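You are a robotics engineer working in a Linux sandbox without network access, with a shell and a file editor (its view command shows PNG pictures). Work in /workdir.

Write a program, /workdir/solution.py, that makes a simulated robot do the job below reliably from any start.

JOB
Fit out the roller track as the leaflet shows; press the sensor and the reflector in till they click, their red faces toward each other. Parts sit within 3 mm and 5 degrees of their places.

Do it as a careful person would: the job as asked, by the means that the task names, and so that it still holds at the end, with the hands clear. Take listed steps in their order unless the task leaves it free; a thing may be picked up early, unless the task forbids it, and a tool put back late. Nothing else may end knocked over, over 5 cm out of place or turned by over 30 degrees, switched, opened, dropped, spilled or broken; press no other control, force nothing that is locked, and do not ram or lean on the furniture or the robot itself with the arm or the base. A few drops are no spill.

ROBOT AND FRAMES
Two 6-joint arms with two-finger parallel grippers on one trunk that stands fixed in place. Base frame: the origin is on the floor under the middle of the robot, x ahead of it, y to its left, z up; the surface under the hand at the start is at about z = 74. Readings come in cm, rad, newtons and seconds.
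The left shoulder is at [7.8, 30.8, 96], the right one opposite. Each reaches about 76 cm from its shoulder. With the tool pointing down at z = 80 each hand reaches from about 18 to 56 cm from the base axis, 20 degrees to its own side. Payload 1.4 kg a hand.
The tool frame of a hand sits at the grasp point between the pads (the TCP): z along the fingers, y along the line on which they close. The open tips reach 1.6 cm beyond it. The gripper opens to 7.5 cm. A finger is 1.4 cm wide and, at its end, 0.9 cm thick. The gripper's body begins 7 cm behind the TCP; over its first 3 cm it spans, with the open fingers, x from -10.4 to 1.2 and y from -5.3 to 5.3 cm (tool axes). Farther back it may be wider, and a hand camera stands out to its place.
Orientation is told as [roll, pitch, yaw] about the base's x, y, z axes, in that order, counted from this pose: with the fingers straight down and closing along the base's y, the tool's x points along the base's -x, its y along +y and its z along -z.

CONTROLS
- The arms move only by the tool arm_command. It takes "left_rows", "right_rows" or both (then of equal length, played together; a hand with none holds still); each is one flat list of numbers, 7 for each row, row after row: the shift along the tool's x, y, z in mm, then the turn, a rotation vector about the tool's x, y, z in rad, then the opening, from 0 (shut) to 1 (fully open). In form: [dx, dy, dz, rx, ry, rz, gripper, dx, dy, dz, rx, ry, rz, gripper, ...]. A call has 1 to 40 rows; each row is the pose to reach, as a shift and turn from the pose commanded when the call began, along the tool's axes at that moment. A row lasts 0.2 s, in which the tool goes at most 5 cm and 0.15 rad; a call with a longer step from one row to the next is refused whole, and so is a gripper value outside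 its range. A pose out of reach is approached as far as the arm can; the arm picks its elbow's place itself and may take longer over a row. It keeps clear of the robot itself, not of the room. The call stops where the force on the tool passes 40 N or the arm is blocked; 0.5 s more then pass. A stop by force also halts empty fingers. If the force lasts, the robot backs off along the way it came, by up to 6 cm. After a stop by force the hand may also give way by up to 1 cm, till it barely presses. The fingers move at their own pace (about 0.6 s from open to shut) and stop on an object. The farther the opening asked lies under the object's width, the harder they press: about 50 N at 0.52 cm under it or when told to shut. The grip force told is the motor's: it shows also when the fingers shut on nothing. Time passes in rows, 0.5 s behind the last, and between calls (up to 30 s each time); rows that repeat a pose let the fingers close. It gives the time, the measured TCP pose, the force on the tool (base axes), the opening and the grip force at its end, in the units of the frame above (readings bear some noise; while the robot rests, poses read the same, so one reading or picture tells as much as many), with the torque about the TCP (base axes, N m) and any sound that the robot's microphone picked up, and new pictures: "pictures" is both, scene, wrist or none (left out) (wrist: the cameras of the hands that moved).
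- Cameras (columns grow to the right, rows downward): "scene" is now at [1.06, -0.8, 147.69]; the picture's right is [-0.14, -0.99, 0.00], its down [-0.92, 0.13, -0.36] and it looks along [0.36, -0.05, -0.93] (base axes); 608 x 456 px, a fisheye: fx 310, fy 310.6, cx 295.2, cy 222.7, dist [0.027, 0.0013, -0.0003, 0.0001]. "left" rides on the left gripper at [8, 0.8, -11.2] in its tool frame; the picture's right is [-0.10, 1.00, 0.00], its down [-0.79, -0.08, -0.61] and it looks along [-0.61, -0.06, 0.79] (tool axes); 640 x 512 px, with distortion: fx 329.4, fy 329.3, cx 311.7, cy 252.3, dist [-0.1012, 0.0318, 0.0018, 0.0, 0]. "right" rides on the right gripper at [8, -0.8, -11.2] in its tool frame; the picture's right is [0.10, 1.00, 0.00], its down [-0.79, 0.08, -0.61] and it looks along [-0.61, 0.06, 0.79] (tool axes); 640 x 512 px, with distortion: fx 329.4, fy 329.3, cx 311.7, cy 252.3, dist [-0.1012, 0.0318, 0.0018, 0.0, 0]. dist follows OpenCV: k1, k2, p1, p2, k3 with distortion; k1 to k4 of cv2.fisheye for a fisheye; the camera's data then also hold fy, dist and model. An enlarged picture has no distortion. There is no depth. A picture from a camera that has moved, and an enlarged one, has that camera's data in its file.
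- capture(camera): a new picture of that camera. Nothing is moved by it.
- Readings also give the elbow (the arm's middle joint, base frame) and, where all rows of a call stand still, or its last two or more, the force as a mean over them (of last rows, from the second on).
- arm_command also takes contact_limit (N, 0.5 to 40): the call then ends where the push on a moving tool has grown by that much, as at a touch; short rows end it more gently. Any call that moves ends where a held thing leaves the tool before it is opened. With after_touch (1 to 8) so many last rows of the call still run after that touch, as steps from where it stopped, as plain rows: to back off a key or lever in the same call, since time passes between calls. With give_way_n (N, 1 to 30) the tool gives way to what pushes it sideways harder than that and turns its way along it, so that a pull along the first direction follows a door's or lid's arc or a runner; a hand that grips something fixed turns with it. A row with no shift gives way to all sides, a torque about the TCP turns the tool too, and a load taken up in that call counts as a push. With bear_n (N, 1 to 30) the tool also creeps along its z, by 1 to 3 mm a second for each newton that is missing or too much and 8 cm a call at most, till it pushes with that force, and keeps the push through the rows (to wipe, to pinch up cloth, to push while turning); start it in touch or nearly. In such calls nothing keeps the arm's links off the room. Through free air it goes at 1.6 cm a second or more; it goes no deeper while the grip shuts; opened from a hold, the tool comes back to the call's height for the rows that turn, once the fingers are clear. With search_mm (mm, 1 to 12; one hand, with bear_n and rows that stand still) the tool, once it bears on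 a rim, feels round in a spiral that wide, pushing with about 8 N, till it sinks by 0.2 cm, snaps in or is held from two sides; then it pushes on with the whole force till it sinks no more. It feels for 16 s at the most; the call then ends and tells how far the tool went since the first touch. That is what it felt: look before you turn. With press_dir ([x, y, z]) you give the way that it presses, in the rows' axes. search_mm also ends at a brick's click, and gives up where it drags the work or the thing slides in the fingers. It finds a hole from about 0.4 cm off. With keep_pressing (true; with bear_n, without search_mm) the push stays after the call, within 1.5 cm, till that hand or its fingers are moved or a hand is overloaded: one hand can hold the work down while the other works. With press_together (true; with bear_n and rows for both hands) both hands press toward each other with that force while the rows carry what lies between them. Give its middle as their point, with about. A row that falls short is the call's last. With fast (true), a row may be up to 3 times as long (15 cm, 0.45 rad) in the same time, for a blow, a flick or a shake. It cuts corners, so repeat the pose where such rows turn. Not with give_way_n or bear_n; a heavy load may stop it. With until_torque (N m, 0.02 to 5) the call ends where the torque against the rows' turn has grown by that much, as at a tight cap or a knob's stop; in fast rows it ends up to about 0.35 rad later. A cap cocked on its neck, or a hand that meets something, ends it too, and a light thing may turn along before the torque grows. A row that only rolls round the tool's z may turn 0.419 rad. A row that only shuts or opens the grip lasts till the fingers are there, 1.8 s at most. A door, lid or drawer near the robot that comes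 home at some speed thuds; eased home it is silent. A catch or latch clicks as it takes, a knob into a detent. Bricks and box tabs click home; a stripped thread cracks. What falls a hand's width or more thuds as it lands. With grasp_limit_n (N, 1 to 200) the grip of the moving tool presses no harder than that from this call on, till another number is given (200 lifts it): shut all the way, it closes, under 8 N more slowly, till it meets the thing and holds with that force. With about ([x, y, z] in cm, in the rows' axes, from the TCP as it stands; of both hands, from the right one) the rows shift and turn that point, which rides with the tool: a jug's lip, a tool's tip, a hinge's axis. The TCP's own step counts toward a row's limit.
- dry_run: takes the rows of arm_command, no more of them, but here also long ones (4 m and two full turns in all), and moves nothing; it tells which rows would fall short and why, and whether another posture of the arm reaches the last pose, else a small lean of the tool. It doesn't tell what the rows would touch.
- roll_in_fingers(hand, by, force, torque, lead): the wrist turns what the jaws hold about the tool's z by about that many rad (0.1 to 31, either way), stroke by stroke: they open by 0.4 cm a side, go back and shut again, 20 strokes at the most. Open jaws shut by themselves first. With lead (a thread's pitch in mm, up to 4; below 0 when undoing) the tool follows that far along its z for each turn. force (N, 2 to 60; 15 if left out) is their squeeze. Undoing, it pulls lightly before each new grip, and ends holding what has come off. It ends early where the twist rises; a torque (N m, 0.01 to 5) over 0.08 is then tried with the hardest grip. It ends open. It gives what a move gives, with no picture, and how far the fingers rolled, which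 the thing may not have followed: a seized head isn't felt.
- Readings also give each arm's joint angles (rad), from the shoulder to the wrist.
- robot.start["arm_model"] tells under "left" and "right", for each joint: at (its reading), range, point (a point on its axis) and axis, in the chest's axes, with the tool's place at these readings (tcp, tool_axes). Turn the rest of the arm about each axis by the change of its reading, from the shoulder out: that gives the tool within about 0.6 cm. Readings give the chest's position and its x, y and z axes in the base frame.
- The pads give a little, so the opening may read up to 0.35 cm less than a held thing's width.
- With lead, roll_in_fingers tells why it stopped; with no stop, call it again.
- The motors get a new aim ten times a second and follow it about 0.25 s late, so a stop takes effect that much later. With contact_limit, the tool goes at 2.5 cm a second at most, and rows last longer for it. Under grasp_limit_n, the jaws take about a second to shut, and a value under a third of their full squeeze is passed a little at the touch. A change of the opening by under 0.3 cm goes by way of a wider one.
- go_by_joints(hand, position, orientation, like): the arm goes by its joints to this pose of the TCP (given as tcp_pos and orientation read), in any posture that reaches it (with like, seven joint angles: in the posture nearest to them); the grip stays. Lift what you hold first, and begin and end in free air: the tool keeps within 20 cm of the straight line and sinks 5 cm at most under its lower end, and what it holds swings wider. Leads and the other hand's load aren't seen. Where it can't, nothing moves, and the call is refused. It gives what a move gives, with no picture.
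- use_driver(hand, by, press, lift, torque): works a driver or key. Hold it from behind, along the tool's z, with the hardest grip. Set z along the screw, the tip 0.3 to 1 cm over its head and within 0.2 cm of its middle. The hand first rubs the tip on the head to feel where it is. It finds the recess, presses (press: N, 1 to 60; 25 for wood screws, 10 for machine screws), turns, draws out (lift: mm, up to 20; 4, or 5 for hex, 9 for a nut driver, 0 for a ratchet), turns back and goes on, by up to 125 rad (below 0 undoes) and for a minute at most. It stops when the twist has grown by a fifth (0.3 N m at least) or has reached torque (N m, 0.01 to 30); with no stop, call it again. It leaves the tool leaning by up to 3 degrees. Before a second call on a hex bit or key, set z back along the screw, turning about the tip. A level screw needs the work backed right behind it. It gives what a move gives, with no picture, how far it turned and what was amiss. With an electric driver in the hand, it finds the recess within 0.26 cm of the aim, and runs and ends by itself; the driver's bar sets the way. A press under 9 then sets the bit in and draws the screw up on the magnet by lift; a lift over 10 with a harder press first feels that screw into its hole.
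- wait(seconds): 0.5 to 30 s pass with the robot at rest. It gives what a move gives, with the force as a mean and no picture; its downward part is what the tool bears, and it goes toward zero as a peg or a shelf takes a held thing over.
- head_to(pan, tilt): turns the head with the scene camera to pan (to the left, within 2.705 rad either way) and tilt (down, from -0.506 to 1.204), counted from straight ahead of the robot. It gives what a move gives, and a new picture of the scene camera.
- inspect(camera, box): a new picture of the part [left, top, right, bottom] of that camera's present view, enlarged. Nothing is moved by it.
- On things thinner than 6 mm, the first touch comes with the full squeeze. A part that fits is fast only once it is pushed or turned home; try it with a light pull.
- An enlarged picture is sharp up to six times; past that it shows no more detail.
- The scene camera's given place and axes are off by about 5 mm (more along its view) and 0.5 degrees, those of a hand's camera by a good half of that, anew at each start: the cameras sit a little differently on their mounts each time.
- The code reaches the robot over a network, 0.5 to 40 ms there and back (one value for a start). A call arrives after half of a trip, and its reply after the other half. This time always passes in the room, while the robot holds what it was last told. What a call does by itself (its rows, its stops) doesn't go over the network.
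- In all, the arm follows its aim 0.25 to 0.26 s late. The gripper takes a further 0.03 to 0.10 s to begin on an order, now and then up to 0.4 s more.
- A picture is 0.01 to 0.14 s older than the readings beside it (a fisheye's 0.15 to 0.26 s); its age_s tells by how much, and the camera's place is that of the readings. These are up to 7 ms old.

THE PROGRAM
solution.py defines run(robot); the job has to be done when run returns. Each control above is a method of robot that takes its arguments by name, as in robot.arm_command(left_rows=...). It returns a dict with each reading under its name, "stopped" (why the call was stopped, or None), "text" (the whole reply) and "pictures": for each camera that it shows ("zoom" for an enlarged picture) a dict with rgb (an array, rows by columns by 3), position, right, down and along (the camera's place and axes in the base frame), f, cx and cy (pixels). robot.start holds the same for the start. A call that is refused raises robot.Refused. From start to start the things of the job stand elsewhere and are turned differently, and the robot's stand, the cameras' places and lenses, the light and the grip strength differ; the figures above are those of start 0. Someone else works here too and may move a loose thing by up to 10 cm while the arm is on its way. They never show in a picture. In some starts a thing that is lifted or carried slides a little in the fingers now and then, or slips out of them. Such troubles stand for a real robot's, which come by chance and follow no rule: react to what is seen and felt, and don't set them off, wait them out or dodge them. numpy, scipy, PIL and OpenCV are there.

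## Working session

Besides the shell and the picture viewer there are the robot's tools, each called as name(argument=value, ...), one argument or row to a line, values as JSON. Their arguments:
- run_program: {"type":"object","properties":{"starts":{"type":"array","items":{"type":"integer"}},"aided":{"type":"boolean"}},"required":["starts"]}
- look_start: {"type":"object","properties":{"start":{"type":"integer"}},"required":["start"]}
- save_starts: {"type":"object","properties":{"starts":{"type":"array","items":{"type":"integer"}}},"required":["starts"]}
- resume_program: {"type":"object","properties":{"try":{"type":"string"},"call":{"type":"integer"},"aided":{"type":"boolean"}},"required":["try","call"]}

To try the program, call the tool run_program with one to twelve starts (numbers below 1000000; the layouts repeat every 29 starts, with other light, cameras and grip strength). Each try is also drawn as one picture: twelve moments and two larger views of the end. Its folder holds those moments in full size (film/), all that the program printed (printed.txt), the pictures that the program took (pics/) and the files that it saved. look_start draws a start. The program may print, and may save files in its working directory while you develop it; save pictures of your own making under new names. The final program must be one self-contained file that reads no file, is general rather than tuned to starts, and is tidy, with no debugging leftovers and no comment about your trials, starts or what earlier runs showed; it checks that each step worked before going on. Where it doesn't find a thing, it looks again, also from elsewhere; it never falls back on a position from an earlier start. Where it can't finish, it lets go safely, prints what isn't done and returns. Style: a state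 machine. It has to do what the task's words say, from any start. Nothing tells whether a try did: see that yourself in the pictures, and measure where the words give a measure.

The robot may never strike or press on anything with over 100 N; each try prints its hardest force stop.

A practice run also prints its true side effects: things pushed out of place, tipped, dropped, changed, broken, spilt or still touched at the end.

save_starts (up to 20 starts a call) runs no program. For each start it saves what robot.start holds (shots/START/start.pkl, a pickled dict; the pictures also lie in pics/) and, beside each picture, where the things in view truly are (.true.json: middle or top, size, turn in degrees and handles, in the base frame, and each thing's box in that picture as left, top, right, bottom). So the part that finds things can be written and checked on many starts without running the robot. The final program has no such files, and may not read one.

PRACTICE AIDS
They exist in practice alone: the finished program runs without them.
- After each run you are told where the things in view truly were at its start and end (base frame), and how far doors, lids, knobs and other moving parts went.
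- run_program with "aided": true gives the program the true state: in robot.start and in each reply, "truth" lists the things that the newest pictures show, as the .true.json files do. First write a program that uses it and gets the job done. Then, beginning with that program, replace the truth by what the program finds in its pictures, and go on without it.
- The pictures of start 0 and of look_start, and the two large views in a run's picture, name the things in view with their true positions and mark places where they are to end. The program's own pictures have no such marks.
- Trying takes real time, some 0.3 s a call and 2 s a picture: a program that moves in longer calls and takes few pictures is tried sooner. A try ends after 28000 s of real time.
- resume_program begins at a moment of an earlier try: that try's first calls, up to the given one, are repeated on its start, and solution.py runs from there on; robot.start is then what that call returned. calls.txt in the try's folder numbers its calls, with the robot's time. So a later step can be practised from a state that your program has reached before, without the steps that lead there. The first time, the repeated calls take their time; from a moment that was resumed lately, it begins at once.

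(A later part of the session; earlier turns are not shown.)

run_program(
  starts=[29,30,32,33,38,39,40,41,42,60,65,66],
)

```text
start 29: the program ran to its end; ended at 1041 s after 560 calls; force stops 0; side effects: none; picture: runs/030_start29/film.png
truly, at the start (base frame, cm): steel roller middle [35.5, 14.8, 75.7], turned -90.0 degrees; steel roller middle [35.5, 35.0, 75.1], turned -111.0 degrees; brake roller middle [47.5, 32.6, 75.6], turned 32.0 degrees; steel roller middle [41.7, -4.2, 75.9], turned 169.0 degrees; steel roller middle [57.3, 14.8, 75.4], turned -73.0 degrees; brake roller middle [26.7, 8.7, 75.1], turned 4.0 degrees; steel roller middle [48.6, 16.1, 75.7], turned -11.0 degrees; side guide middle [43.8, -38.7, 74.9], turned 0.0 degrees; side guide middle [40.9, -43.8, 74.9], turned 0.0 degrees; end stop middle [49.7, -49.8, 77.6], turned -90.0 degrees; light sensor middle [38.0, -34.3, 76.1], turned -129.0 degrees; reflector middle [49.1, -32.8, 76.4], turned 150.0 degrees; pallet box middle [35.5, 45.6, 75.8], turned -90.0 degrees; pallet box middle [35.5, 50.8, 75.8], turned -90.0 degrees; pallet box middle [35.5, 56.0, 75.8], turned -90.0 degrees; pallet box middle [35.5, 61.2, 75.8], turned -90.0 degrees
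truly, at the end (base frame, cm): steel roller middle [39.9, -22.0, 78.5], turned -90.0 degrees; steel roller middle [39.5, 2.0, 78.5], turned -90.0 degrees; brake roller middle [39.7, -6.0, 78.5], turned 90.0 degrees; steel roller middle [39.7, -14.0, 78.5], turned 90.0 degrees; steel roller middle [39.7, -2.0, 78.5], turned -90.0 degrees; brake roller middle [39.7, -18.0, 78.5], turned -90.0 degrees; steel roller middle [39.8, -10.0, 78.5], turned 90.0 degrees; side guide middle [44.9, -10.0, 80.4], turned 90.0 degrees; side guide middle [34.5, -10.0, 80.4], turned 90.0 degrees; end stop middle [39.6, -25.6, 79.8], turned -90.0 degrees; light sensor middle [32.0, -22.0, 81.5], turned -90.0 degrees; reflector middle [47.0, -22.0, 81.8], turned -90.0 degrees; solenoid valve middle [13.5, -75.0, 76.3], turned -90.0 degrees; blanking block middle [23.5, -75.0, 75.7], turned -90.0 degrees; solenoid valve middle [13.5, -83.0, 76.3], turned -90.0 degrees; pallet box middle [35.5, 56.0, 75.8], turned -90.0 degrees
The roller track is fitted out.

start 30: the program ran to its end; ended at 1118 s after 603 calls; force stops 0; side effects: none; picture: runs/030_start30/film.png
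truly, at the start (base frame, cm): steel roller middle [45.3, 7.3, 75.9], turned -160.0 degrees; steel roller middle [60.6, 34.5, 75.5], turned -110.0 degrees; brake roller middle [40.1, 55.9, 75.1], turned 97.0 degrees; steel roller middle [47.1, 34.2, 75.7], turned -28.0 degrees; brake roller middle [32.2, 12.3, 75.1], turned -7.0 degrees; side guide middle [45.8, -16.5, 74.9], turned 0.0 degrees; side guide middle [51.4, -21.6, 74.9], turned 0.0 degrees; end stop middle [54.7, -29.8, 77.6], turned -90.0 degrees; light sensor middle [50.6, -12.1, 76.1], turned -94.0 degrees; reflector middle [43.7, -6.1, 77.2], turned 30.0 degrees; blanking block middle [28.5, -55.0, 75.7], turned -90.0 degrees; solenoid valve middle [18.5, -55.0, 76.3], turned -90.0 degrees; solenoid valve middle [38.5, -59.0, 76.3], turned -90.0 degrees; solenoid valve middle [28.5, -63.0, 76.3], turned -90.0 degrees
truly, at the end (base frame, cm): steel roller middle [44.6, 22.0, 78.5], turned -90.0 degrees; steel roller middle [44.8, 10.0, 78.5], turned -90.0 degrees; brake roller middle [44.7, 2.0, 78.5], turned 90.0 degrees; steel roller middle [44.7, 6.0, 78.5], turned -90.0 degrees; steel roller middle [44.8, 18.0, 78.5], turned 90.0 degrees; brake roller middle [44.7, 14.1, 78.5], turned 90.0 degrees; steel roller middle [44.7, -2.0, 78.5], turned 90.0 degrees; side guide middle [39.5, 10.1, 80.4], turned 90.0 degrees; side guide middle [49.9, 10.1, 80.4], turned 90.0 degrees; end stop middle [44.7, -5.6, 79.8], turned -90.0 degrees; light sensor middle [37.0, -2.0, 81.5], turned -90.0 degrees; reflector middle [52.0, -2.0, 81.8], turned -90.0 degrees; solenoid valve middle [18.5, -55.0, 76.3], turned -90.0 degrees; solenoid valve middle [18.5, -63.0, 76.3], turned -90.0 degrees; blanking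 block middle [28.5, -55.0, 75.7], turned -90.0 degrees; solenoid valve middle [28.5, -63.0, 76.3], turned -90.0 degrees
The roller track is fitted out.

start 32: the program ran to its end; ended at 1067 s after 570 calls; force stops 0; side effects: none; picture: runs/030_start32/film.png
truly, at the start (base frame, cm): steel roller middle [34.9, 2.8, 75.9], turned 15.0 degrees; steel roller middle [31.1, 43.1, 75.6], turned -176.0 degrees; brake roller middle [28.9, 19.3, 75.1], turned -72.0 degrees; steel roller middle [30.5, 34.4, 75.7], turned -90.0 degrees; steel roller middle [42.1, 41.6, 75.7], turned -172.0 degrees; brake roller middle [48.5, 15.9, 75.1], turned 174.0 degrees; side guide middle [41.6, -26.5, 74.9], turned 0.0 degrees; side guide middle [45.9, -32.1, 74.9], turned -172.0 degrees; end stop middle [44.7, -39.8, 77.6], turned -90.0 degrees; light sensor middle [52.4, -45.5, 76.1], turned -74.0 degrees; reflector middle [28.3, -45.2, 76.4], turned -80.0 degrees; blanking block middle [18.5, -65.0, 75.7], turned -90.0 degrees; solenoid valve middle [28.5, -69.0, 76.3], turned -90.0 degrees; solenoid valve middle [8.5, -65.0, 76.3], turned -90.0 degrees; solenoid valve middle [18.5, -73.0, 76.3], turned -90.0 degrees; leaflet middle [59.2, -1.8, 87.3], turned -91.0 degrees
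truly, at the end (base frame, cm): steel roller middle [34.8, -12.1, 78.5], turned 90.0 degrees; steel roller middle [34.7, 0.0, 78.5], turned 90.0 degrees; brake roller middle [34.7, 3.9, 78.5], turned -90.0 degrees; steel roller middle [34.6, 8.0, 78.5], turned -90.0 degrees; steel roller middle [34.6, 12.0, 78.5], turned -90.0 degrees; brake roller middle [34.8, -8.0, 78.5], turned -90.0 degrees; steel roller middle [34.7, -4.1, 78.5], turned -90.0 degrees; side guide middle [39.9, 0.0, 80.4], turned 90.0 degrees; side guide middle [29.5, 0.0, 80.4], turned -90.0 degrees; end stop middle [34.7, -15.6, 79.8], turned -90.0 degrees; light sensor middle [27.0, -12.0, 81.5], turned -91.0 degrees; reflector middle [42.0, -12.0, 81.8], turned -90.0 degrees; solenoid valve middle [8.5, -65.0, 76.3], turned -90.0 degrees; blanking block middle [18.5, -65.0, 75.7], turned -90.0 degrees; solenoid valve middle [8.5, -73.0, 76.3], turned -90.0 degrees; solenoid valve middle [18.5, -73.0, 76.3], turned -90.0 degrees
Setback: the steel roller slipped out of the fingers.
The roller track is fitted out.

start 33: the program ran to its end; ended at 1088 s after 592 calls; force stops 0; side effects: none; picture: runs/030_start33/film.png
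truly, at the start (base frame, cm): steel roller middle [35.5, 24.8, 75.7], turned -90.0 degrees; steel roller middle [39.3, 43.2, 75.1], turned 92.0 degrees; brake roller middle [63.0, 33.3, 75.1], turned -155.0 degrees; steel roller middle [33.7, 16.4, 75.9], turned -77.0 degrees; brake roller middle [46.6, 21.5, 75.6], turned 0.0 degrees; steel roller middle [33.4, 47.3, 75.1], turned -88.0 degrees; side guide middle [42.9, -27.9, 74.9], turned 2.0 degrees; side guide middle [41.4, -32.5, 74.9], turned 1.0 degrees; end stop middle [49.7, -39.8, 77.6], turned -90.0 degrees; light sensor middle [60.8, -42.6, 76.1], turned 161.0 degrees; reflector middle [50.9, -14.0, 76.4], turned -99.0 degrees; blanking block middle [23.5, -65.0, 75.7], turned -90.0 degrees; solenoid valve middle [33.5, -69.0, 76.3], turned -90.0 degrees; pallet box middle [35.5, 55.6, 75.8], turned -90.0 degrees; solenoid valve middle [23.5, -73.0, 76.3], turned -90.0 degrees; pallet box middle [35.5, 60.8, 75.8], turned -90.0 degrees
truly, at the end (base frame, cm): steel roller middle [39.7, -4.0, 78.5], turned -90.0 degrees; steel roller middle [39.8, -12.0, 78.5], turned 90.0 degrees; brake roller middle [39.6, 4.0, 78.5], turned -90.0 degrees; steel roller middle [39.8, 8.0, 78.5], turned -90.0 degrees; steel roller middle [39.8, 12.0, 78.5], turned -90.0 degrees; brake roller middle [39.6, -8.0, 78.5], turned 90.0 degrees; steel roller middle [39.8, 0.0, 78.5], turned -90.0 degrees; side guide middle [34.5, 0.1, 80.4], turned 90.0 degrees; side guide middle [44.9, 0.1, 80.4], turned 90.0 degrees; end stop middle [39.6, -15.5, 79.8], turned -90.0 degrees; light sensor middle [32.0, -12.0, 81.5], turned -90.0 degrees; reflector middle [47.0, -12.0, 81.8], turned -90.0 degrees; solenoid valve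 middle [13.5, -65.0, 76.3], turned -90.0 degrees; solenoid valve middle [13.5, -73.0, 76.3], turned -90.0 degrees; blanking block middle [23.5, -65.0, 75.7], turned -90.0 degrees; solenoid valve middle [23.5, -73.0, 76.3], turned -90.0 degrees
Setback: the steel roller slipped out of the fingers.
Setback: the grip on the sensor missed.
The roller track is fitted out.

start 38: the program ran to its end; ended at 1011 s after 552 calls; force stops 0; side effects: none; picture: runs/030_start38/film.png
truly, at the start (base frame, cm): steel roller middle [30.7, 29.5, 75.4], turned 160.0 degrees; steel roller middle [37.1, 55.8, 75.1], turned -76.0 degrees; brake roller middle [55.6, 39.0, 75.5], turned 81.0 degrees; steel roller middle [62.5, 32.8, 75.1], turned -71.0 degrees; steel roller middle [45.4, 30.9, 75.6], turned -29.0 degrees; brake roller middle [52.0, 49.4, 75.8], turned -74.0 degrees; steel roller middle [47.9, 44.4, 75.7], turned -90.0 degrees; side guide middle [43.7, -17.2, 74.9], turned 0.0 degrees; side guide middle [47.3, -24.4, 74.9], turned -180.0 degrees; end stop middle [49.7, -29.8, 77.6], turned -90.0 degrees; light sensor middle [42.2, -6.7, 76.9], turned -41.0 degrees; reflector middle [49.2, -20.6, 76.4], turned -165.0 degrees; blanking block middle [23.5, -55.0, 75.7], turned -90.0 degrees; solenoid valve middle [33.5, -59.0, 76.3], turned -90.0 degrees; pallet box middle [35.5, 65.6, 75.8], turned -90.0 degrees; solenoid valve middle [23.5, -63.0, 76.3], turned -90.0 degrees
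truly, at the end (base frame, cm): steel roller middle [39.7, 9.9, 78.5], turned 90.0 degrees; steel roller middle [39.8, 21.9, 78.5], turned -90.0 degrees; brake roller middle [39.7, 2.0, 78.5], turned 90.0 degrees; steel roller middle [39.8, 18.0, 78.5], turned -90.0 degrees; steel roller middle [39.6, 5.9, 78.5], turned -90.0 degrees; brake roller middle [39.6, 14.0, 78.5], turned -90.0 degrees; steel roller middle [39.8, -2.0, 78.5], turned -90.0 degrees; side guide middle [34.5, 10.0, 80.4], turned 90.0 degrees; side guide middle [44.9, 10.0, 80.4], turned -90.0 degrees; end stop middle [39.7, -5.6, 79.8], turned -90.0 degrees; light sensor middle [32.0, -2.0, 81.5], turned -90.0 degrees; reflector middle [47.0, -2.0, 81.8], turned -90.0 degrees; solenoid valve middle [13.5, -55.0, 76.3], turned -90.0 degrees; solenoid valve middle [13.5, -63.0, 76.3], turned -90.0 degrees; blanking block middle [23.5, -55.0, 75.7], turned -90.0 degrees; solenoid valve middle [23.5, -63.0, 76.3], turned -90.0 degrees
The roller track is fitted out.

start 39: the program ran to its end; ended at 995 s after 526 calls; force stops 0; side effects: none; picture: runs/030_start39/film.png
truly, at the start (base frame, cm): steel roller middle [48.9, 24.7, 75.7], turned -80.0 degrees; steel roller middle [45.9, 19.8, 75.1], turned -106.0 degrees; brake roller middle [55.2, 3.0, 75.1], turned -6.0 degrees; steel roller middle [67.1, 30.2, 75.1], turned -174.0 degrees; steel roller middle [63.1, 42.9, 75.1], turned 25.0 degrees; brake roller middle [31.9, 35.7, 75.1], turned -7.0 degrees; steel roller middle [49.5, 44.4, 75.1], turned 102.0 degrees; side guide middle [47.4, -25.6, 74.9], turned -1.0 degrees; side guide middle [56.3, -32.5, 74.9], turned -2.0 degrees; end stop middle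 [54.7, -39.8, 77.6], turned -90.0 degrees; light sensor middle [32.8, -34.2, 76.1], turned 85.0 degrees; reflector middle [47.4, -21.9, 76.4], turned -162.0 degrees; pallet box middle [40.5, 55.6, 75.8], turned -90.0 degrees; leaflet middle [68.8, -1.0, 87.3], turned -90.0 degrees; pallet box middle [40.5, 60.8, 75.8], turned -90.0 degrees
truly, at the end (base frame, cm): steel roller middle [44.8, -4.0, 78.5], turned -90.0 degrees; steel roller middle [44.7, 0.0, 78.5], turned -90.0 degrees; brake roller middle [44.6, -8.0, 78.5], turned 90.0 degrees; steel roller middle [44.7, -12.0, 78.5], turned -90.0 degrees; steel roller middle [44.7, 8.0, 78.5], turned -90.0 degrees; brake roller middle [44.6, 4.0, 78.5], turned -90.0 degrees; steel roller middle [44.7, 12.0, 78.5], turned 90.0 degrees; side guide middle [39.5, 0.1, 80.4], turned 90.0 degrees; side guide middle [49.9, 0.0, 80.4], turned 90.0 degrees; end stop middle [44.7, -15.6, 79.8], turned -90.0 degrees; light sensor middle [37.0, -12.0, 81.5], turned -90.0 degrees; reflector middle [52.0, -12.0, 81.8], turned -90.0 degrees; solenoid valve middle [18.5, -65.0, 76.3], turned -90.0 degrees; solenoid valve middle [18.5, -73.0, 76.3], turned -90.0 degrees; blanking block middle [28.5, -65.0, 75.7], turned -90.0 degrees; solenoid valve middle [28.5, -73.0, 76.3], turned -90.0 degrees
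The roller track is fitted out.

start 40: the program ran to its end; ended at 1164 s after 605 calls; force stops 0; side effects: none; picture: runs/030_start40/film.png
truly, at the start (base frame, cm): steel roller middle [42.7, 1.4, 75.9], turned 162.0 degrees; steel roller middle [52.6, 20.8, 75.8], turned 7.0 degrees; brake roller middle [42.7, 20.1, 75.1], turned -79.0 degrees; steel roller middle [40.5, 34.4, 75.7], turned -90.0 degrees; steel roller middle [66.5, 23.6, 75.1], turned 118.0 degrees; brake roller middle [40.5, 29.6, 75.7], turned -90.0 degrees; steel roller middle [31.7, 46.5, 75.1], turned -42.0 degrees; side guide middle [48.7, -27.2, 74.9], turned 0.0 degrees; side guide middle [57.5, -34.4, 74.9], turned 0.0 degrees; end stop middle [54.7, -39.8, 77.6], turned -90.0 degrees; light sensor middle [55.3, -21.7, 76.1], turned 115.0 degrees; reflector middle [55.0, -46.0, 76.4], turned -110.0 degrees; blanking block middle [28.5, -65.0, 75.7], turned -90.0 degrees; solenoid valve middle [18.5, -65.0, 76.3], turned -90.0 degrees; solenoid valve middle [38.5, -69.0, 76.3], turned -90.0 degrees; solenoid valve middle [28.5, -73.0, 76.3], turned -90.0 degrees
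truly, at the end (base frame, cm): steel roller middle [44.7, 8.0, 78.5], turned -90.0 degrees; steel roller middle [44.7, -4.0, 78.5], turned 90.0 degrees; brake roller middle [44.8, -8.0, 78.5], turned -90.0 degrees; steel roller middle [44.7, 0.0, 78.5], turned -90.0 degrees; steel roller middle [44.8, -12.0, 78.5], turned 90.0 degrees; brake roller middle [44.6, 4.0, 78.5], turned -90.0 degrees; steel roller middle [44.7, 12.0, 78.5], turned -90.0 degrees; side guide middle [39.5, 0.0, 80.4], turned 90.0 degrees; side guide middle [49.9, 0.1, 80.4], turned 90.0 degrees; end stop middle [44.8, -15.5, 79.8], turned -90.0 degrees; light sensor middle [37.0, -12.0, 81.5], turned -90.0 degrees; reflector middle [52.0, -12.0, 81.8], turned -91.0 degrees; solenoid valve middle [18.5, -65.0, 76.3], turned -90.0 degrees; solenoid valve middle [18.5, -73.0, 76.3], turned -90.0 degrees; blanking block middle [28.5, -65.0, 75.7], turned -90.0 degrees; solenoid valve middle [28.5, -73.0, 76.3], turned -90.0 degrees
Setback: the steel roller is not where it was seen.
The roller track is fitted out.

start 41: the program ran to its end; ended at 1082 s after 577 calls; force stops 0; side effects: none; picture: runs/030_start41/film.png
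truly, at the start (base frame, cm): steel roller middle [50.4, 5.9, 75.1], turned -180.0 degrees; steel roller middle [35.5, 29.2, 75.7], turned -90.0 degrees; brake roller middle [26.5, 7.3, 75.1], turned -177.0 degrees; steel roller middle [42.0, 35.5, 75.1], turned 65.0 degrees; steel roller middle [37.4, 10.0, 75.4], turned 62.0 degrees; brake roller middle [62.0, 15.6, 75.1], turned -130.0 degrees; steel roller middle [47.9, 24.4, 75.7], turned -90.0 degrees; side guide middle [44.7, -36.9, 74.9], turned -4.0 degrees; side guide middle [49.4, -42.8, 74.9], turned 2.0 degrees; end stop middle [49.7, -49.8, 77.6], turned -90.0 degrees; light sensor middle [61.1, -50.1, 76.1], turned 53.0 degrees; reflector middle [32.1, -42.4, 76.4], turned -68.0 degrees; blanking block middle [23.5, -75.0, 75.7], turned -90.0 degrees; pallet box middle [35.5, 45.6, 75.8], turned -90.0 degrees; solenoid valve middle [33.5, -79.0, 76.3], turned -90.0 degrees; leaflet middle [63.6, -12.5, 87.3], turned -90.0 degrees
truly, at the end (base frame, cm): steel roller middle [39.8, -14.1, 78.5], turned -90.0 degrees; steel roller middle [39.6, -2.1, 78.5], turned -90.0 degrees; brake roller middle [39.8, -18.1, 78.5], turned 90.0 degrees; steel roller middle [39.7, -10.1, 78.5], turned 90.0 degrees; steel roller middle [39.8, -22.0, 78.5], turned 90.0 degrees; brake roller middle [39.8, -6.0, 78.5], turned -90.0 degrees; steel roller middle [39.7, 1.9, 78.5], turned -90.0 degrees; side guide middle [44.9, -10.0, 80.4], turned 90.0 degrees; side guide middle [34.5, -10.0, 80.4], turned 90.0 degrees; end stop middle [39.7, -25.6, 79.8], turned -90.0 degrees; light sensor middle [32.0, -22.0, 81.5], turned -90.0 degrees; reflector middle [47.0, -22.0, 81.8], turned -90.0 degrees; solenoid valve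 middle [13.5, -75.0, 76.3], turned -90.0 degrees; blanking block middle [23.5, -75.0, 75.7], turned -90.0 degrees; solenoid valve middle [13.5, -83.0, 76.3], turned -90.0 degrees; pallet box middle [35.5, 56.0, 75.8], turned -90.0 degrees
Setback: the sensor did not go in.
The roller track is fitted out.

start 42: the program ran to its end; ended at 1160 s after 621 calls; force stops 0; side effects: none; picture: runs/030_start42/film.png
truly, at the start (base frame, cm): steel roller middle [58.1, 32.4, 75.7], turned -78.0 degrees; steel roller middle [32.1, 26.6, 75.1], turned 171.0 degrees; steel roller middle [40.5, 34.4, 75.7], turned -90.0 degrees; steel roller middle [55.1, 19.4, 75.4], turned 24.0 degrees; brake roller middle [40.2, 42.8, 75.6], turned -144.0 degrees; steel roller middle [44.8, 10.6, 75.9], turned -146.0 degrees; side guide middle [51.2, -27.6, 74.9], turned -2.0 degrees; side guide middle [57.2, -33.5, 74.9], turned 2.0 degrees; end stop middle [54.7, -39.8, 77.6], turned -90.0 degrees; light sensor middle [33.8, -46.1, 76.1], turned -23.0 degrees; reflector middle [46.7, -46.2, 76.4], turned -93.0 degrees; blanking block middle [28.5, -65.0, 75.7], turned -90.0 degrees; solenoid valve middle [38.5, -69.0, 76.3], turned -90.0 degrees; solenoid valve middle [28.5, -73.0, 76.3], turned -90.0 degrees; pallet box middle [40.5, 55.6, 75.8], turned -90.0 degrees
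truly, at the end (base frame, cm): steel roller middle [44.7, 7.9, 78.5], turned -90.0 degrees; steel roller middle [44.8, -12.0, 78.5], turned 90.0 degrees; brake roller middle [44.6, -8.0, 78.5], turned -90.0 degrees; steel roller middle [44.8, 0.0, 78.5], turned -90.0 degrees; steel roller middle [44.7, 12.0, 78.5], turned 90.0 degrees; brake roller middle [44.7, 4.0, 78.5], turned -90.0 degrees; steel roller middle [44.6, -4.0, 78.5], turned -90.0 degrees; side guide middle [49.9, 0.0, 80.4], turned 90.0 degrees; side guide middle [39.7, 0.0, 81.1], turned 89.0 degrees; end stop middle [44.7, -15.6, 79.8], turned -90.0 degrees; light sensor middle [37.0, -12.0, 81.5], turned -90.0 degrees; reflector middle [52.0, -12.0, 81.8], turned -91.0 degrees; solenoid valve middle [18.5, -65.0, 76.3], turned -90.0 degrees; solenoid valve middle [18.5, -73.0, 76.3], turned -90.0 degrees; blanking block middle [28.5, -65.0, 75.7], turned -90.0 degrees; solenoid valve middle [28.5, -73.0, 76.3], turned -90.0 degrees
Setback: the side guide does not sit right.
The roller track is fitted out.

start 60: the program ran to its end; ended at 1370 s after 690 calls; force stops 0; side effects: none; picture: runs/030_start60/film.png
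truly, at the start (base frame, cm): steel roller middle [50.9, 3.3, 75.9], turned 153.0 degrees; steel roller middle [55.7, 40.3, 75.1], turned 63.0 degrees; brake roller middle [66.7, 23.3, 75.1], turned 1.0 degrees; steel roller middle [45.4, 15.3, 75.1], turned -101.0 degrees; steel roller middle [42.4, 39.9, 75.1], turned -97.0 degrees; brake roller middle [53.3, 24.9, 75.7], turned -101.0 degrees; steel roller middle [57.9, -2.2, 75.9], turned -13.0 degrees; side guide middle [53.5, -31.1, 74.9], turned -1.0 degrees; side guide middle [55.4, -34.8, 74.9], turned -1.0 degrees; end stop middle [59.7, -44.8, 77.6], turned -90.0 degrees; light sensor middle [44.2, -53.1, 76.1], turned 59.0 degrees; reflector middle [49.5, -40.5, 76.4], turned 150.0 degrees; pallet box middle [45.5, 50.6, 75.8], turned -90.0 degrees; solenoid valve middle [23.5, -70.0, 76.3], turned -90.0 degrees; pallet box middle [45.5, 55.8, 75.8], turned -90.0 degrees; blanking block middle [33.5, -70.0, 75.7], turned -90.0 degrees
truly, at the end (base frame, cm): steel roller middle [49.7, 3.0, 78.5], turned -90.0 degrees; steel roller middle [49.7, 7.0, 78.5], turned 90.0 degrees; brake roller middle [49.8, -1.0, 78.5], turned 90.0 degrees; steel roller middle [49.9, -17.0, 78.5], turned -90.0 degrees; steel roller middle [49.8, -5.0, 78.5], turned -90.0 degrees; brake roller middle [49.8, -13.0, 78.5], turned -90.0 degrees; steel roller middle [49.9, -9.0, 78.5], turned 90.0 degrees; side guide middle [44.5, -5.0, 80.4], turned 90.0 degrees; side guide middle [54.9, -4.9, 80.4], turned 90.0 degrees; end stop middle [49.6, -20.6, 79.8], turned -90.0 degrees; light sensor middle [42.0, -17.0, 81.5], turned -90.0 degrees; reflector middle [57.0, -17.0, 81.8], turned -90.0 degrees; solenoid valve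 middle [23.5, -70.0, 76.3], turned -90.0 degrees; solenoid valve middle [23.5, -78.0, 76.3], turned -90.0 degrees; blanking block middle [33.5, -70.0, 75.7], turned -90.0 degrees; solenoid valve middle [33.5, -78.0, 76.3], turned -90.0 degrees
Setback: the steel roller slipped out of the fingers.
Setback: the steel roller slipped out of the fingers.
Setback: the side guide slipped out of the fingers.
The roller track is fitted out.

start 65: the program ran to its end; ended at 1203 s after 637 calls; force stops 0; side effects: none; picture: runs/030_start65/film.png
truly, at the start (base frame, cm): steel roller middle [36.3, 42.5, 75.6], turned 162.0 degrees; steel roller middle [70.2, 27.1, 75.1], turned 162.0 degrees; brake roller middle [38.3, 19.6, 75.1], turned 80.0 degrees; steel roller middle [40.5, 34.4, 75.7], turned -90.0 degrees; steel roller middle [52.6, 43.8, 75.4], turned 132.0 degrees; brake roller middle [46.9, 16.8, 75.9], turned 180.0 degrees; steel roller middle [54.1, 28.0, 75.7], turned 0.0 degrees; side guide middle [51.2, -27.7, 74.9], turned 1.0 degrees; side guide middle [50.2, -32.8, 74.9], turned 6.0 degrees; end stop middle [54.7, -39.8, 77.6], turned -90.0 degrees; light sensor middle [34.3, -13.1, 76.1], turned -134.0 degrees; pallet box middle [40.5, 55.6, 75.8], turned -90.0 degrees; leaflet middle [66.2, -3.2, 87.3], turned -90.0 degrees
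truly, at the end (base frame, cm): steel roller middle [44.8, -12.0, 78.5], turned 90.0 degrees; steel roller middle [44.8, -4.1, 78.5], turned 90.0 degrees; brake roller middle [44.7, -8.1, 78.5], turned 90.0 degrees; steel roller middle [44.7, 11.9, 78.5], turned -90.0 degrees; steel roller middle [44.7, -0.1, 78.5], turned 90.0 degrees; brake roller middle [44.7, 4.0, 78.5], turned 90.0 degrees; steel roller middle [44.8, 7.9, 78.5], turned 90.0 degrees; side guide middle [39.5, 0.0, 80.4], turned 90.0 degrees; side guide middle [49.9, 0.0, 80.4], turned 90.0 degrees; end stop middle [44.7, -15.6, 79.8], turned -89.0 degrees; light sensor middle [37.0, -12.0, 81.5], turned -90.0 degrees; reflector middle [52.0, -12.0, 81.8], turned -90.0 degrees; solenoid valve middle [18.5, -65.0, 76.3], turned -90.0 degrees; solenoid valve middle [18.5, -73.0, 76.3], turned -90.0 degrees; blanking block middle [28.5, -65.0, 75.7], turned -90.0 degrees; solenoid valve middle [28.5, -73.0, 76.3], turned -90.0 degrees
The roller track is fitted out.

start 66: the program ran to its end; ended at 1350 s after 630 calls; force stops 0; side effects: none; picture: runs/030_start66/film.png
truly, at the start (base frame, cm): steel roller middle [34.1, 11.3, 75.1], turned 2.0 degrees; steel roller middle [37.1, 41.4, 75.1], turned 88.0 degrees; brake roller middle [63.5, 22.1, 75.1], turned -134.0 degrees; steel roller middle [47.7, 37.8, 75.6], turned 9.0 degrees; steel roller middle [53.4, 25.5, 75.7], turned -17.0 degrees; brake roller middle [43.1, -6.9, 75.9], turned 171.0 degrees; steel roller middle [47.3, 14.2, 75.1], turned 107.0 degrees; side guide middle [47.0, -31.4, 74.9], turned 0.0 degrees; side guide middle [58.5, -38.8, 74.9], turned -8.0 degrees; end stop middle [54.7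, -44.8, 77.6], turned -90.0 degrees; light sensor middle [38.5, -36.4, 76.1], turned -170.0 degrees; reflector middle [55.8, -16.1, 76.4], turned 101.0 degrees; blanking block middle [28.5, -70.0, 75.7], turned -90.0 degrees; solenoid valve middle [18.5, -70.0, 76.3], turned -90.0 degrees; solenoid valve middle [38.5, -74.0, 76.3], turned -90.0 degrees; solenoid valve middle [28.5, -78.0, 76.3], turned -90.0 degrees
truly, at the end (base frame, cm): steel roller middle [44.8, -17.0, 78.5], turned -90.0 degrees; steel roller middle [44.7, 3.0, 78.5], turned 90.0 degrees; brake roller middle [44.6, -1.0, 78.5], turned -90.0 degrees; steel roller middle [44.7, 6.9, 78.5], turned 90.0 degrees; steel roller middle [44.8, -5.1, 78.5], turned -90.0 degrees; brake roller middle [44.7, -13.0, 78.5], turned -90.0 degrees; steel roller middle [44.8, -9.0, 78.5], turned 90.0 degrees; side guide middle [49.9, -5.0, 80.4], turned 90.0 degrees; side guide middle [39.5, -5.0, 80.4], turned 90.0 degrees; end stop middle [44.7, -20.6, 79.8], turned -89.0 degrees; light sensor middle [37.0, -17.0, 81.5], turned -91.0 degrees; reflector middle [52.0, -17.0, 81.8], turned -90.0 degrees; solenoid valve middle [18.5, -70.0, 76.3], turned -90.0 degrees; solenoid valve middle [18.5, -78.0, 76.3], turned -90.0 degrees; blanking block middle [28.5, -70.0, 75.7], turned -90.0 degrees; solenoid valve middle [28.5, -78.0, 76.3], turned -90.0 degrees
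Setback: the brake roller is not where it was seen.
Setback: the reflector is not where it was seen.
The roller track is fitted out.
```

```bash
cd /workdir; n=$(grep -n "MOVE side guide" runs/030_start42/log.txt | cut -d: -f1 | tr '\n' ' '); echo $n; awk '/MOVE side guide/{c++} c>=2' runs/030_start42/log.txt | awk '/MOVE end stop/{exit} {print}' | grep -v "locate" | cut -c1-150 | awk '/== align/{p=1} /== choose/{p=1} p' | grep -v "  c[0-9].* n[1-6] " | head -80; grep "verify side" runs/030_start42/log.txt
```

```text
539 610 622 634 698
== choose call 391 t 745 real 912
  MOVE side guide left from [-4.9 1.3 7.1] to [5.2 1.3 6.4] cost 1.4 tilt 20/22 spin -2 pad [0.0 -5.4] depth 1.05 gap 1.30/1.30
== approach call 391 t 745 real 913
  f138 part side guide e0.83 p0.93 s0.69 at[-5.00 0.70 6.38][0.7 -0.1 -1.0] sd[0.011 0.048 0.053]
== grasp call 394 t 748 real 918
  c395 l n7  at[-4.83 6.53 10.42] lag[-0.05 -0.05 0.06] w4.23 F[3 -1 0] 
  f140 part side guide e0.79 p0.92 s0.86 at[-4.90 0.98 6.86][2.0 -0.0 -1.2] sd[0.011 0.070 0.061]
  # PRECAUTION look again
== choose call 396 t 751 real 924
  MOVE side guide left from [-4.9 1.0 6.9] to [5.2 1.3 6.4] cost 1.4 tilt 20/22 spin -2 pad [0.0 -5.4] depth 1.05 gap 1.30/1.30
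== approach call 396 t 751 real 925
  f142 part side guide e0.85 p0.93 s0.85 at[-4.90 1.16 6.96][2.3 2.2 -1.2] sd[0.068 0.077 0.091]
== grasp call 399 t 755 real 933
  f144 part side guide e0.85 p0.92 s0.84 at[-4.89 1.18 7.04][2.5 2.3 -1.1] sd[0.017 0.109 0.108]
  # at grip [0.09 -0.02 0.11][0.0 -0.0 -0.0]
== carry call 411 t 775 real 945
  c412 l n7  at[-5.10 7.22 9.79] lag[0.30 -0.28 0.61] w1.50 F[0 -0 -2] 
  c414 l n8  at[4.87 7.36 11.84] lag[0.33 -0.12 0.12] w1.50 F[-12 6 -2] 
== align call 415 t 782 real 949
  f146 held side guide e0.80 p0.96 s0.66 at[4.98 1.42 9.88][0.5 -1.1 179.9] sd[0.010 0.020 0.023]
  # align [0.21 -0.11 -1.45][-0.7 -0.3 0.1]
  f148 held side guide e0.79 p0.95 s0.66 at[5.11 1.30 8.31][0.2 0.0 -180.0] sd[0.010 0.022 0.025]
  # align [0.10 0.00 -0.61][-0.0 0.1 -0.0]
  # at entry [-0.04 0.02 0.11][0.2 -0.1 0.3]
== insert call 424 t 794 real 962
  # inserted [0.02 0.01 -0.26][0.0 -0.1 0.1]
  # inserted [0.02 0.01 -0.26][0.0 -0.1 0.1]
  # inserted [0.02 0.01 -0.26][0.0 -0.1 0.1]
  f150 held side guide e0.79 p0.95 s0.65 at[5.24 1.34 6.76][2.0 -0.1 -179.9] sd[0.011 0.021 0.024]
  # seen [-0.04 -0.04 -0.36][0.1 1.3 -0.1]
== release call 432 t 806 real 973
  c435 l n13  at[5.11 7.31 12.22] lag[0.15 -0.06 0.55] w4.18 F[1 0 -2] 
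== check call 435 t 813 real 976
  f152 part side guide e0.84 p0.93 s0.79 at[5.22 1.37 6.44][1.0 -0.2 -179.9] sd[0.008 0.049 0.049]
  # placed [-0.02 -0.07 -0.04][0.1 0.6 -0.1]
== choose call 436 t 813 real 981
  MOVE side guide right from [12.5 -32.2 1.0] to [-5.2 1.3 6.4] cost 1.7 tilt 7/7 spin 0 pad [0.0 -4.2] depth 1.20 gap 1.30/1.30
== approach call 436 t 813 real 981
  c437 l n28  at[-40.20 57.29 25.34] lag[-0.04 -0.22 -0.18] w4.18 F[0 2 1] 
  c438 r n18  at[7.96 -30.43 10.71] lag[0.20 -0.08 -0.07] w4.18 F[-15 -0 -1] 
  f154 part side guide e0.86 p0.96 s0.89 at[12.55 -32.21 0.90][0.0 0.0 91.6] sd[0.029 0.010 0.049]
  f155 part end stop e0.62 p0.93 s0.91 at[10.16 -38.60 3.54][-0.0 -0.1 0.1] sd[0.023 0.018 0.048]
== grasp call 440 t 826 real 991
  f157 part side guide e0.82 p0.97 s0.85 at[12.55 -32.21 0.88][0.0 -0.3 91.4] sd[0.030 0.007 0.049]
  # at grip [0.06 0.01 -0.07][-0.1 -0.1 -0.1]
== carry call 450 t 844 real 1001
  c451 r n7  at[7.71 -32.31 3.54] lag[0.35 -0.00 0.78] w1.48 F[1 0 -1] 
  c453 r n33  at[-5.51 -3.10 16.70] lag[0.31 0.02 0.15] w1.48 F[-4 -2 -1] 
== align call 454 t 856 real 1008
  f159 held side guide e0.73 p0.97 s0.42 at[-5.27 1.23 9.39][-4.2 -1.1 0.7] sd[0.013 0.073 0.107]
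  # align [0.05 -0.04 -1.20][4.2 1.1 -0.7]
  c456 r n7  at[-5.32 -3.20 10.11] lag[0.20 0.17 0.38] w1.48 F[1 1 -0] 
  f161 held side guide e0.75 p0.95 s0.42 at[-5.33 1.31 8.27][-0.6 0.5 0.1] sd[0.013 0.054 0.073]
  # align [0.10 -0.03 -0.62][0.6 -0.5 -0.1]
  # at entry [-0.10 -0.09 -0.10][-0.5 0.3 -0.1]
== insert call 463 t 870 real 1021
  # inserted [0.02 0.03 -0.20][0.3 0.1 0.2]
  # inserted [0.02 0.03 -0.20][0.3 0.1 0.2]
  # inserted [0.02 0.03 -0.20][0.3 0.1 0.2]
  f163 held side guide e0.74 p0.95 s0.42 at[-5.14 1.11 6.58][-0.8 -0.9 -0.4] sd[0.013 0.054 0.072]
  # seen [-0.06 0.19 -0.18][0.8 0.9 0.4]
== release call 471 t 882 real 1031
  c474 r n13  at[-5.23 -3.14 12.88] lag[0.08 0.05 0.44] w4.19 F[0 -1 -4] 
== check call 474 t 888 real 1033
  f165 part side guide e0.77 p0.91 s0.89 at[-4.95 1.20 7.16][2.3 4.2 -0.9] sd[0.067 0.044 0.079]
  c476 r n28  at[-40.96 -56.02 25.24] lag[-0.16 0.19 0.13] w4.19 F[2 4 -3] 
  c477 l n34  at[-8.22 1.33 18.18] lag[0.13 -0.14 0.04] w7.48 F[-2 2 -0] 
  f167 part side guide e0.63 p0.97 s0.69 at[-4.94 1.25 6.44][-0.2 -0.3 -0.8] sd[0.009 0.066 0.068]
  # placed [-0.26 0.05 -0.04][0.2 0.3 0.8]
== choose call 478 t 903 real 1050
  f204 verify side guide e0.81 p0.96 s1.00 at[5.13 1.33 6.50][-0.1 1.3 -0.0] sd[0.047 0.028 0.067]
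  f206 verify side guide e0.29 p0.68 s0.91 at[-5.22 1.22 6.49][-0.3 1.4 0.0] sd[0.047 0.042 0.088]
```

```bash
cd /workdir; cat dev/replay.py; cat src/devlog.py | sed -n 1,66p | grep -n "def \|pickle" ; ls runs | cut -d_ -f1 | uniq -c | tr '\n' ' '; du -sh runs; df -h /workdir | tail -1; python dev/show.py 030_start42 161 163 165 167 -s640
```

```text
# iterate over logged fits of a run together with the job state that preceded them
from tk import *
from show import rec, view
import re
def fits(run,want):
    d=sorted(glob.glob(f'/workdir/runs/{run}'))[0]; st=None; L=open(d+'/log.txt').read().split('\n')
    for i,l in enumerate(L):
        if l.startswith('=='): p=l.split(); st=(p[1],int(p[3]))
        m=re.match(r'  f(\d+) (\S+)',l)
        if m and want(int(m[1]),m[2],st[0],l): yield int(m[1]),st[0],load_job(d+'/dbg/s%04d_%s.pkl'%(st[1],st[0]))[0],rec(run,m[1]),l,L[i+1]
1:import pickle as _pk, time as _tm, os as _os, io as _io
3:    def __init__(s,r): s._r=r; s.start=r.start; s.Refused=r.Refused
4:    def __getattr__(s,n):
6:        def g(**k):
12:def _pid(o):
22:def dump(obj,fn):
24:def load(fn,robot=None):
25:    u=_pk.Unpickler(open(fn,'rb')); u.persistent_load=lambda i: KINDS[i[1]] if i[0]=='kind' else robot if i[0]=='robot' else KINDS[i[1]].places[i[2]] if i[0]=='place' else None
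27:def load_job(fn,robot=None):
31:def _f(v,n=2): return '['+' '.join('%.*f'%(n,x) for x in np.ravel(v))+']'
34:    def begin(s,robot):
36:    def w(s,x):
39:    def state(s,job,st):
42:    def call(s,arm,piece,o):
46:    def note(s,name,v):
49:    def text(s,*a):
51:    def move(s,m):
55:    def fit(s,name,v,sh,f):
61:    def parts(s,name,v,parts):
      1 002       1 003       1 004       1 005       1 006       1 007       1 008       1 009       1 010       1 011       8 012       7 013       1 014       1 015       1 016       1 017       1 018       1 019       2 020       4 021       1 022       2 023       4 024       1 025       1 026       6 027       2 028       6 029      12 030 9.1G	runs
/dev/vda        252G   11G   71G  14% /
```

View /workdir/pics/show.png

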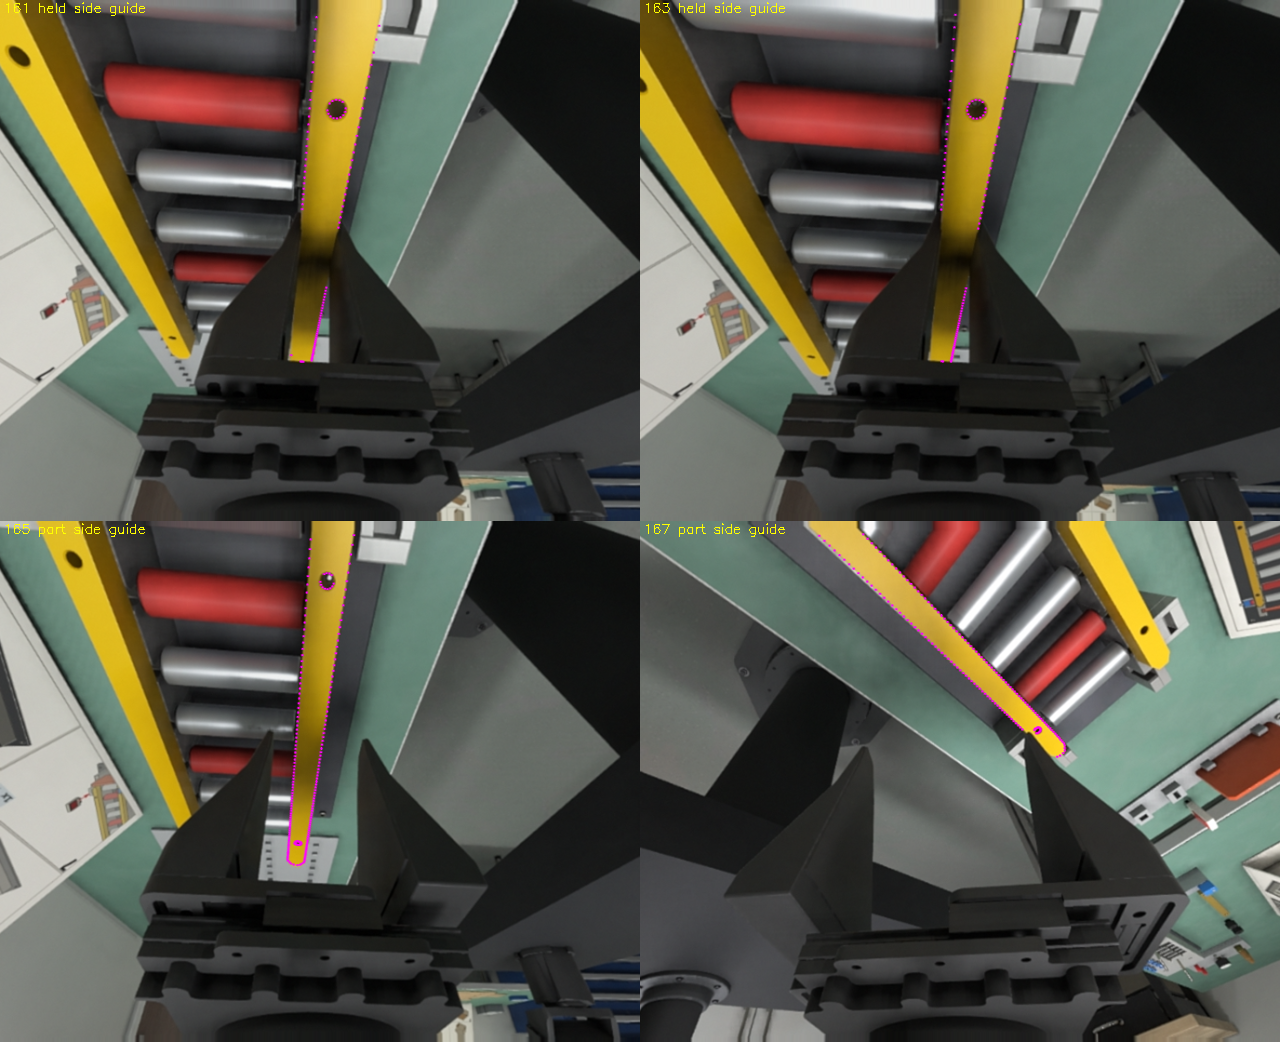

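```bash
cd /workdir; export OMP_NUM_THREADS=1; grep -n "f15[6-9]\|f16[0-7]" runs/030_start42/log.txt | cut -c1-140; grep -n "mount" runs/030_start42/log.txt; grep -n "held side" runs/030_start42/log.txt | head -3 | cut -c1-140; grep -n "def guide_shape" -A8 src/20_shapes.py; python dev/show.py 030_start42 161 163 -c -s900
```

```text
708:  f156 locate e0.67 p1.00 s0.09 at[-0.15 -0.06 0.06][0.1 0.1 0.2] sd[0.036 0.014 0.051]
709:  f157 part side guide e0.82 p0.97 s0.85 at[12.55 -32.21 0.88][0.0 -0.3 91.4] sd[0.030 0.007 0.049]
725:  f158 locate e0.66 p1.00 s0.06 at[-0.04 -0.13 -0.09][-0.2 -0.0 -0.1] sd[0.010 0.019 0.020]
726:  f159 held side guide e0.73 p0.97 s0.42 at[-5.27 1.23 9.39][-4.2 -1.1 0.7] sd[0.013 0.073 0.107]
730:  f160 locate e0.68 p1.00 s0.07 at[-0.02 0.01 -0.03][0.0 0.1 -0.1] sd[0.009 0.019 0.017]
731:  f161 held side guide e0.75 p0.95 s0.42 at[-5.33 1.31 8.27][-0.6 0.5 0.1] sd[0.013 0.054 0.073]
750:  f162 locate e0.67 p1.00 s0.06 at[-0.04 0.07 0.08][-0.1 0.2 0.2] sd[0.011 0.020 0.015]
751:  f163 held side guide e0.74 p0.95 s0.42 at[-5.14 1.11 6.58][-0.8 -0.9 -0.4] sd[0.013 0.054 0.072]
758:  f164 locate e0.77 p1.00 s0.16 at[-0.08 0.05 0.04][0.3 -0.0 0.0] sd[0.009 0.017 0.024]
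759:  f165 part side guide e0.77 p0.91 s0.89 at[-4.95 1.20 7.16][2.3 4.2 -0.9] sd[0.067 0.044 0.079]
762:  f166 locate e0.77 p1.00 s0.23 at[0.14 0.08 0.01][0.2 -0.3 -0.1] sd[0.010 0.028 0.034]
763:  f167 part side guide e0.63 p0.97 s0.69 at[-4.94 1.25 6.44][-0.2 -0.3 -0.8] sd[0.009 0.066 0.068]
11:  f004 mount e0.65 p1.00 s0.52 at[-0.13 -0.28 -0.14][0.0 0.1 0.0] sd[0.012 0.010 0.030]
21:  f009 mount e0.62 p1.00 s0.54 at[0.16 0.20 -0.14][0.2 -0.0 -0.2] sd[0.012 0.010 0.028]
566:  f124 held side guide e0.71 p0.99 s0.45 at[-5.02 1.18 9.26][-3.7 -0.5 0.3] sd[0.015 0.074 0.123]
570:  f126 held side guide e0.69 p0.98 s0.46 at[-5.55 1.23 8.15][-2.5 0.5 0.7] sd[0.013 0.055 0.077]
595:  f128 held side guide e0.75 p0.96 s0.43 at[-5.09 1.11 6.70][-0.4 -0.5 -0.5] sd[0.012 0.055 0.072]
184:def guide_shape():
185-    body = Solid(box(0.805, 13.25, 0.9), box(0.36, 13.95, 0.9), paint="yellow")
186-    holes = [Solid(*[ring((0, y, z), 0.29) for z in (-0.925, 0.925)], paint="dark") for y in (-10, 10)]
187-    return Shape([body] + holes, emphasis=X)
188-
189-
190-def stop_shape():
191-    return Shape([Solid(box(5.1, 0.39, (-3.0, 2.47)), box(4.56, 0.39, (3.05, 3.05)), paint="orange")], emphasis=3 * Y)
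192-
```

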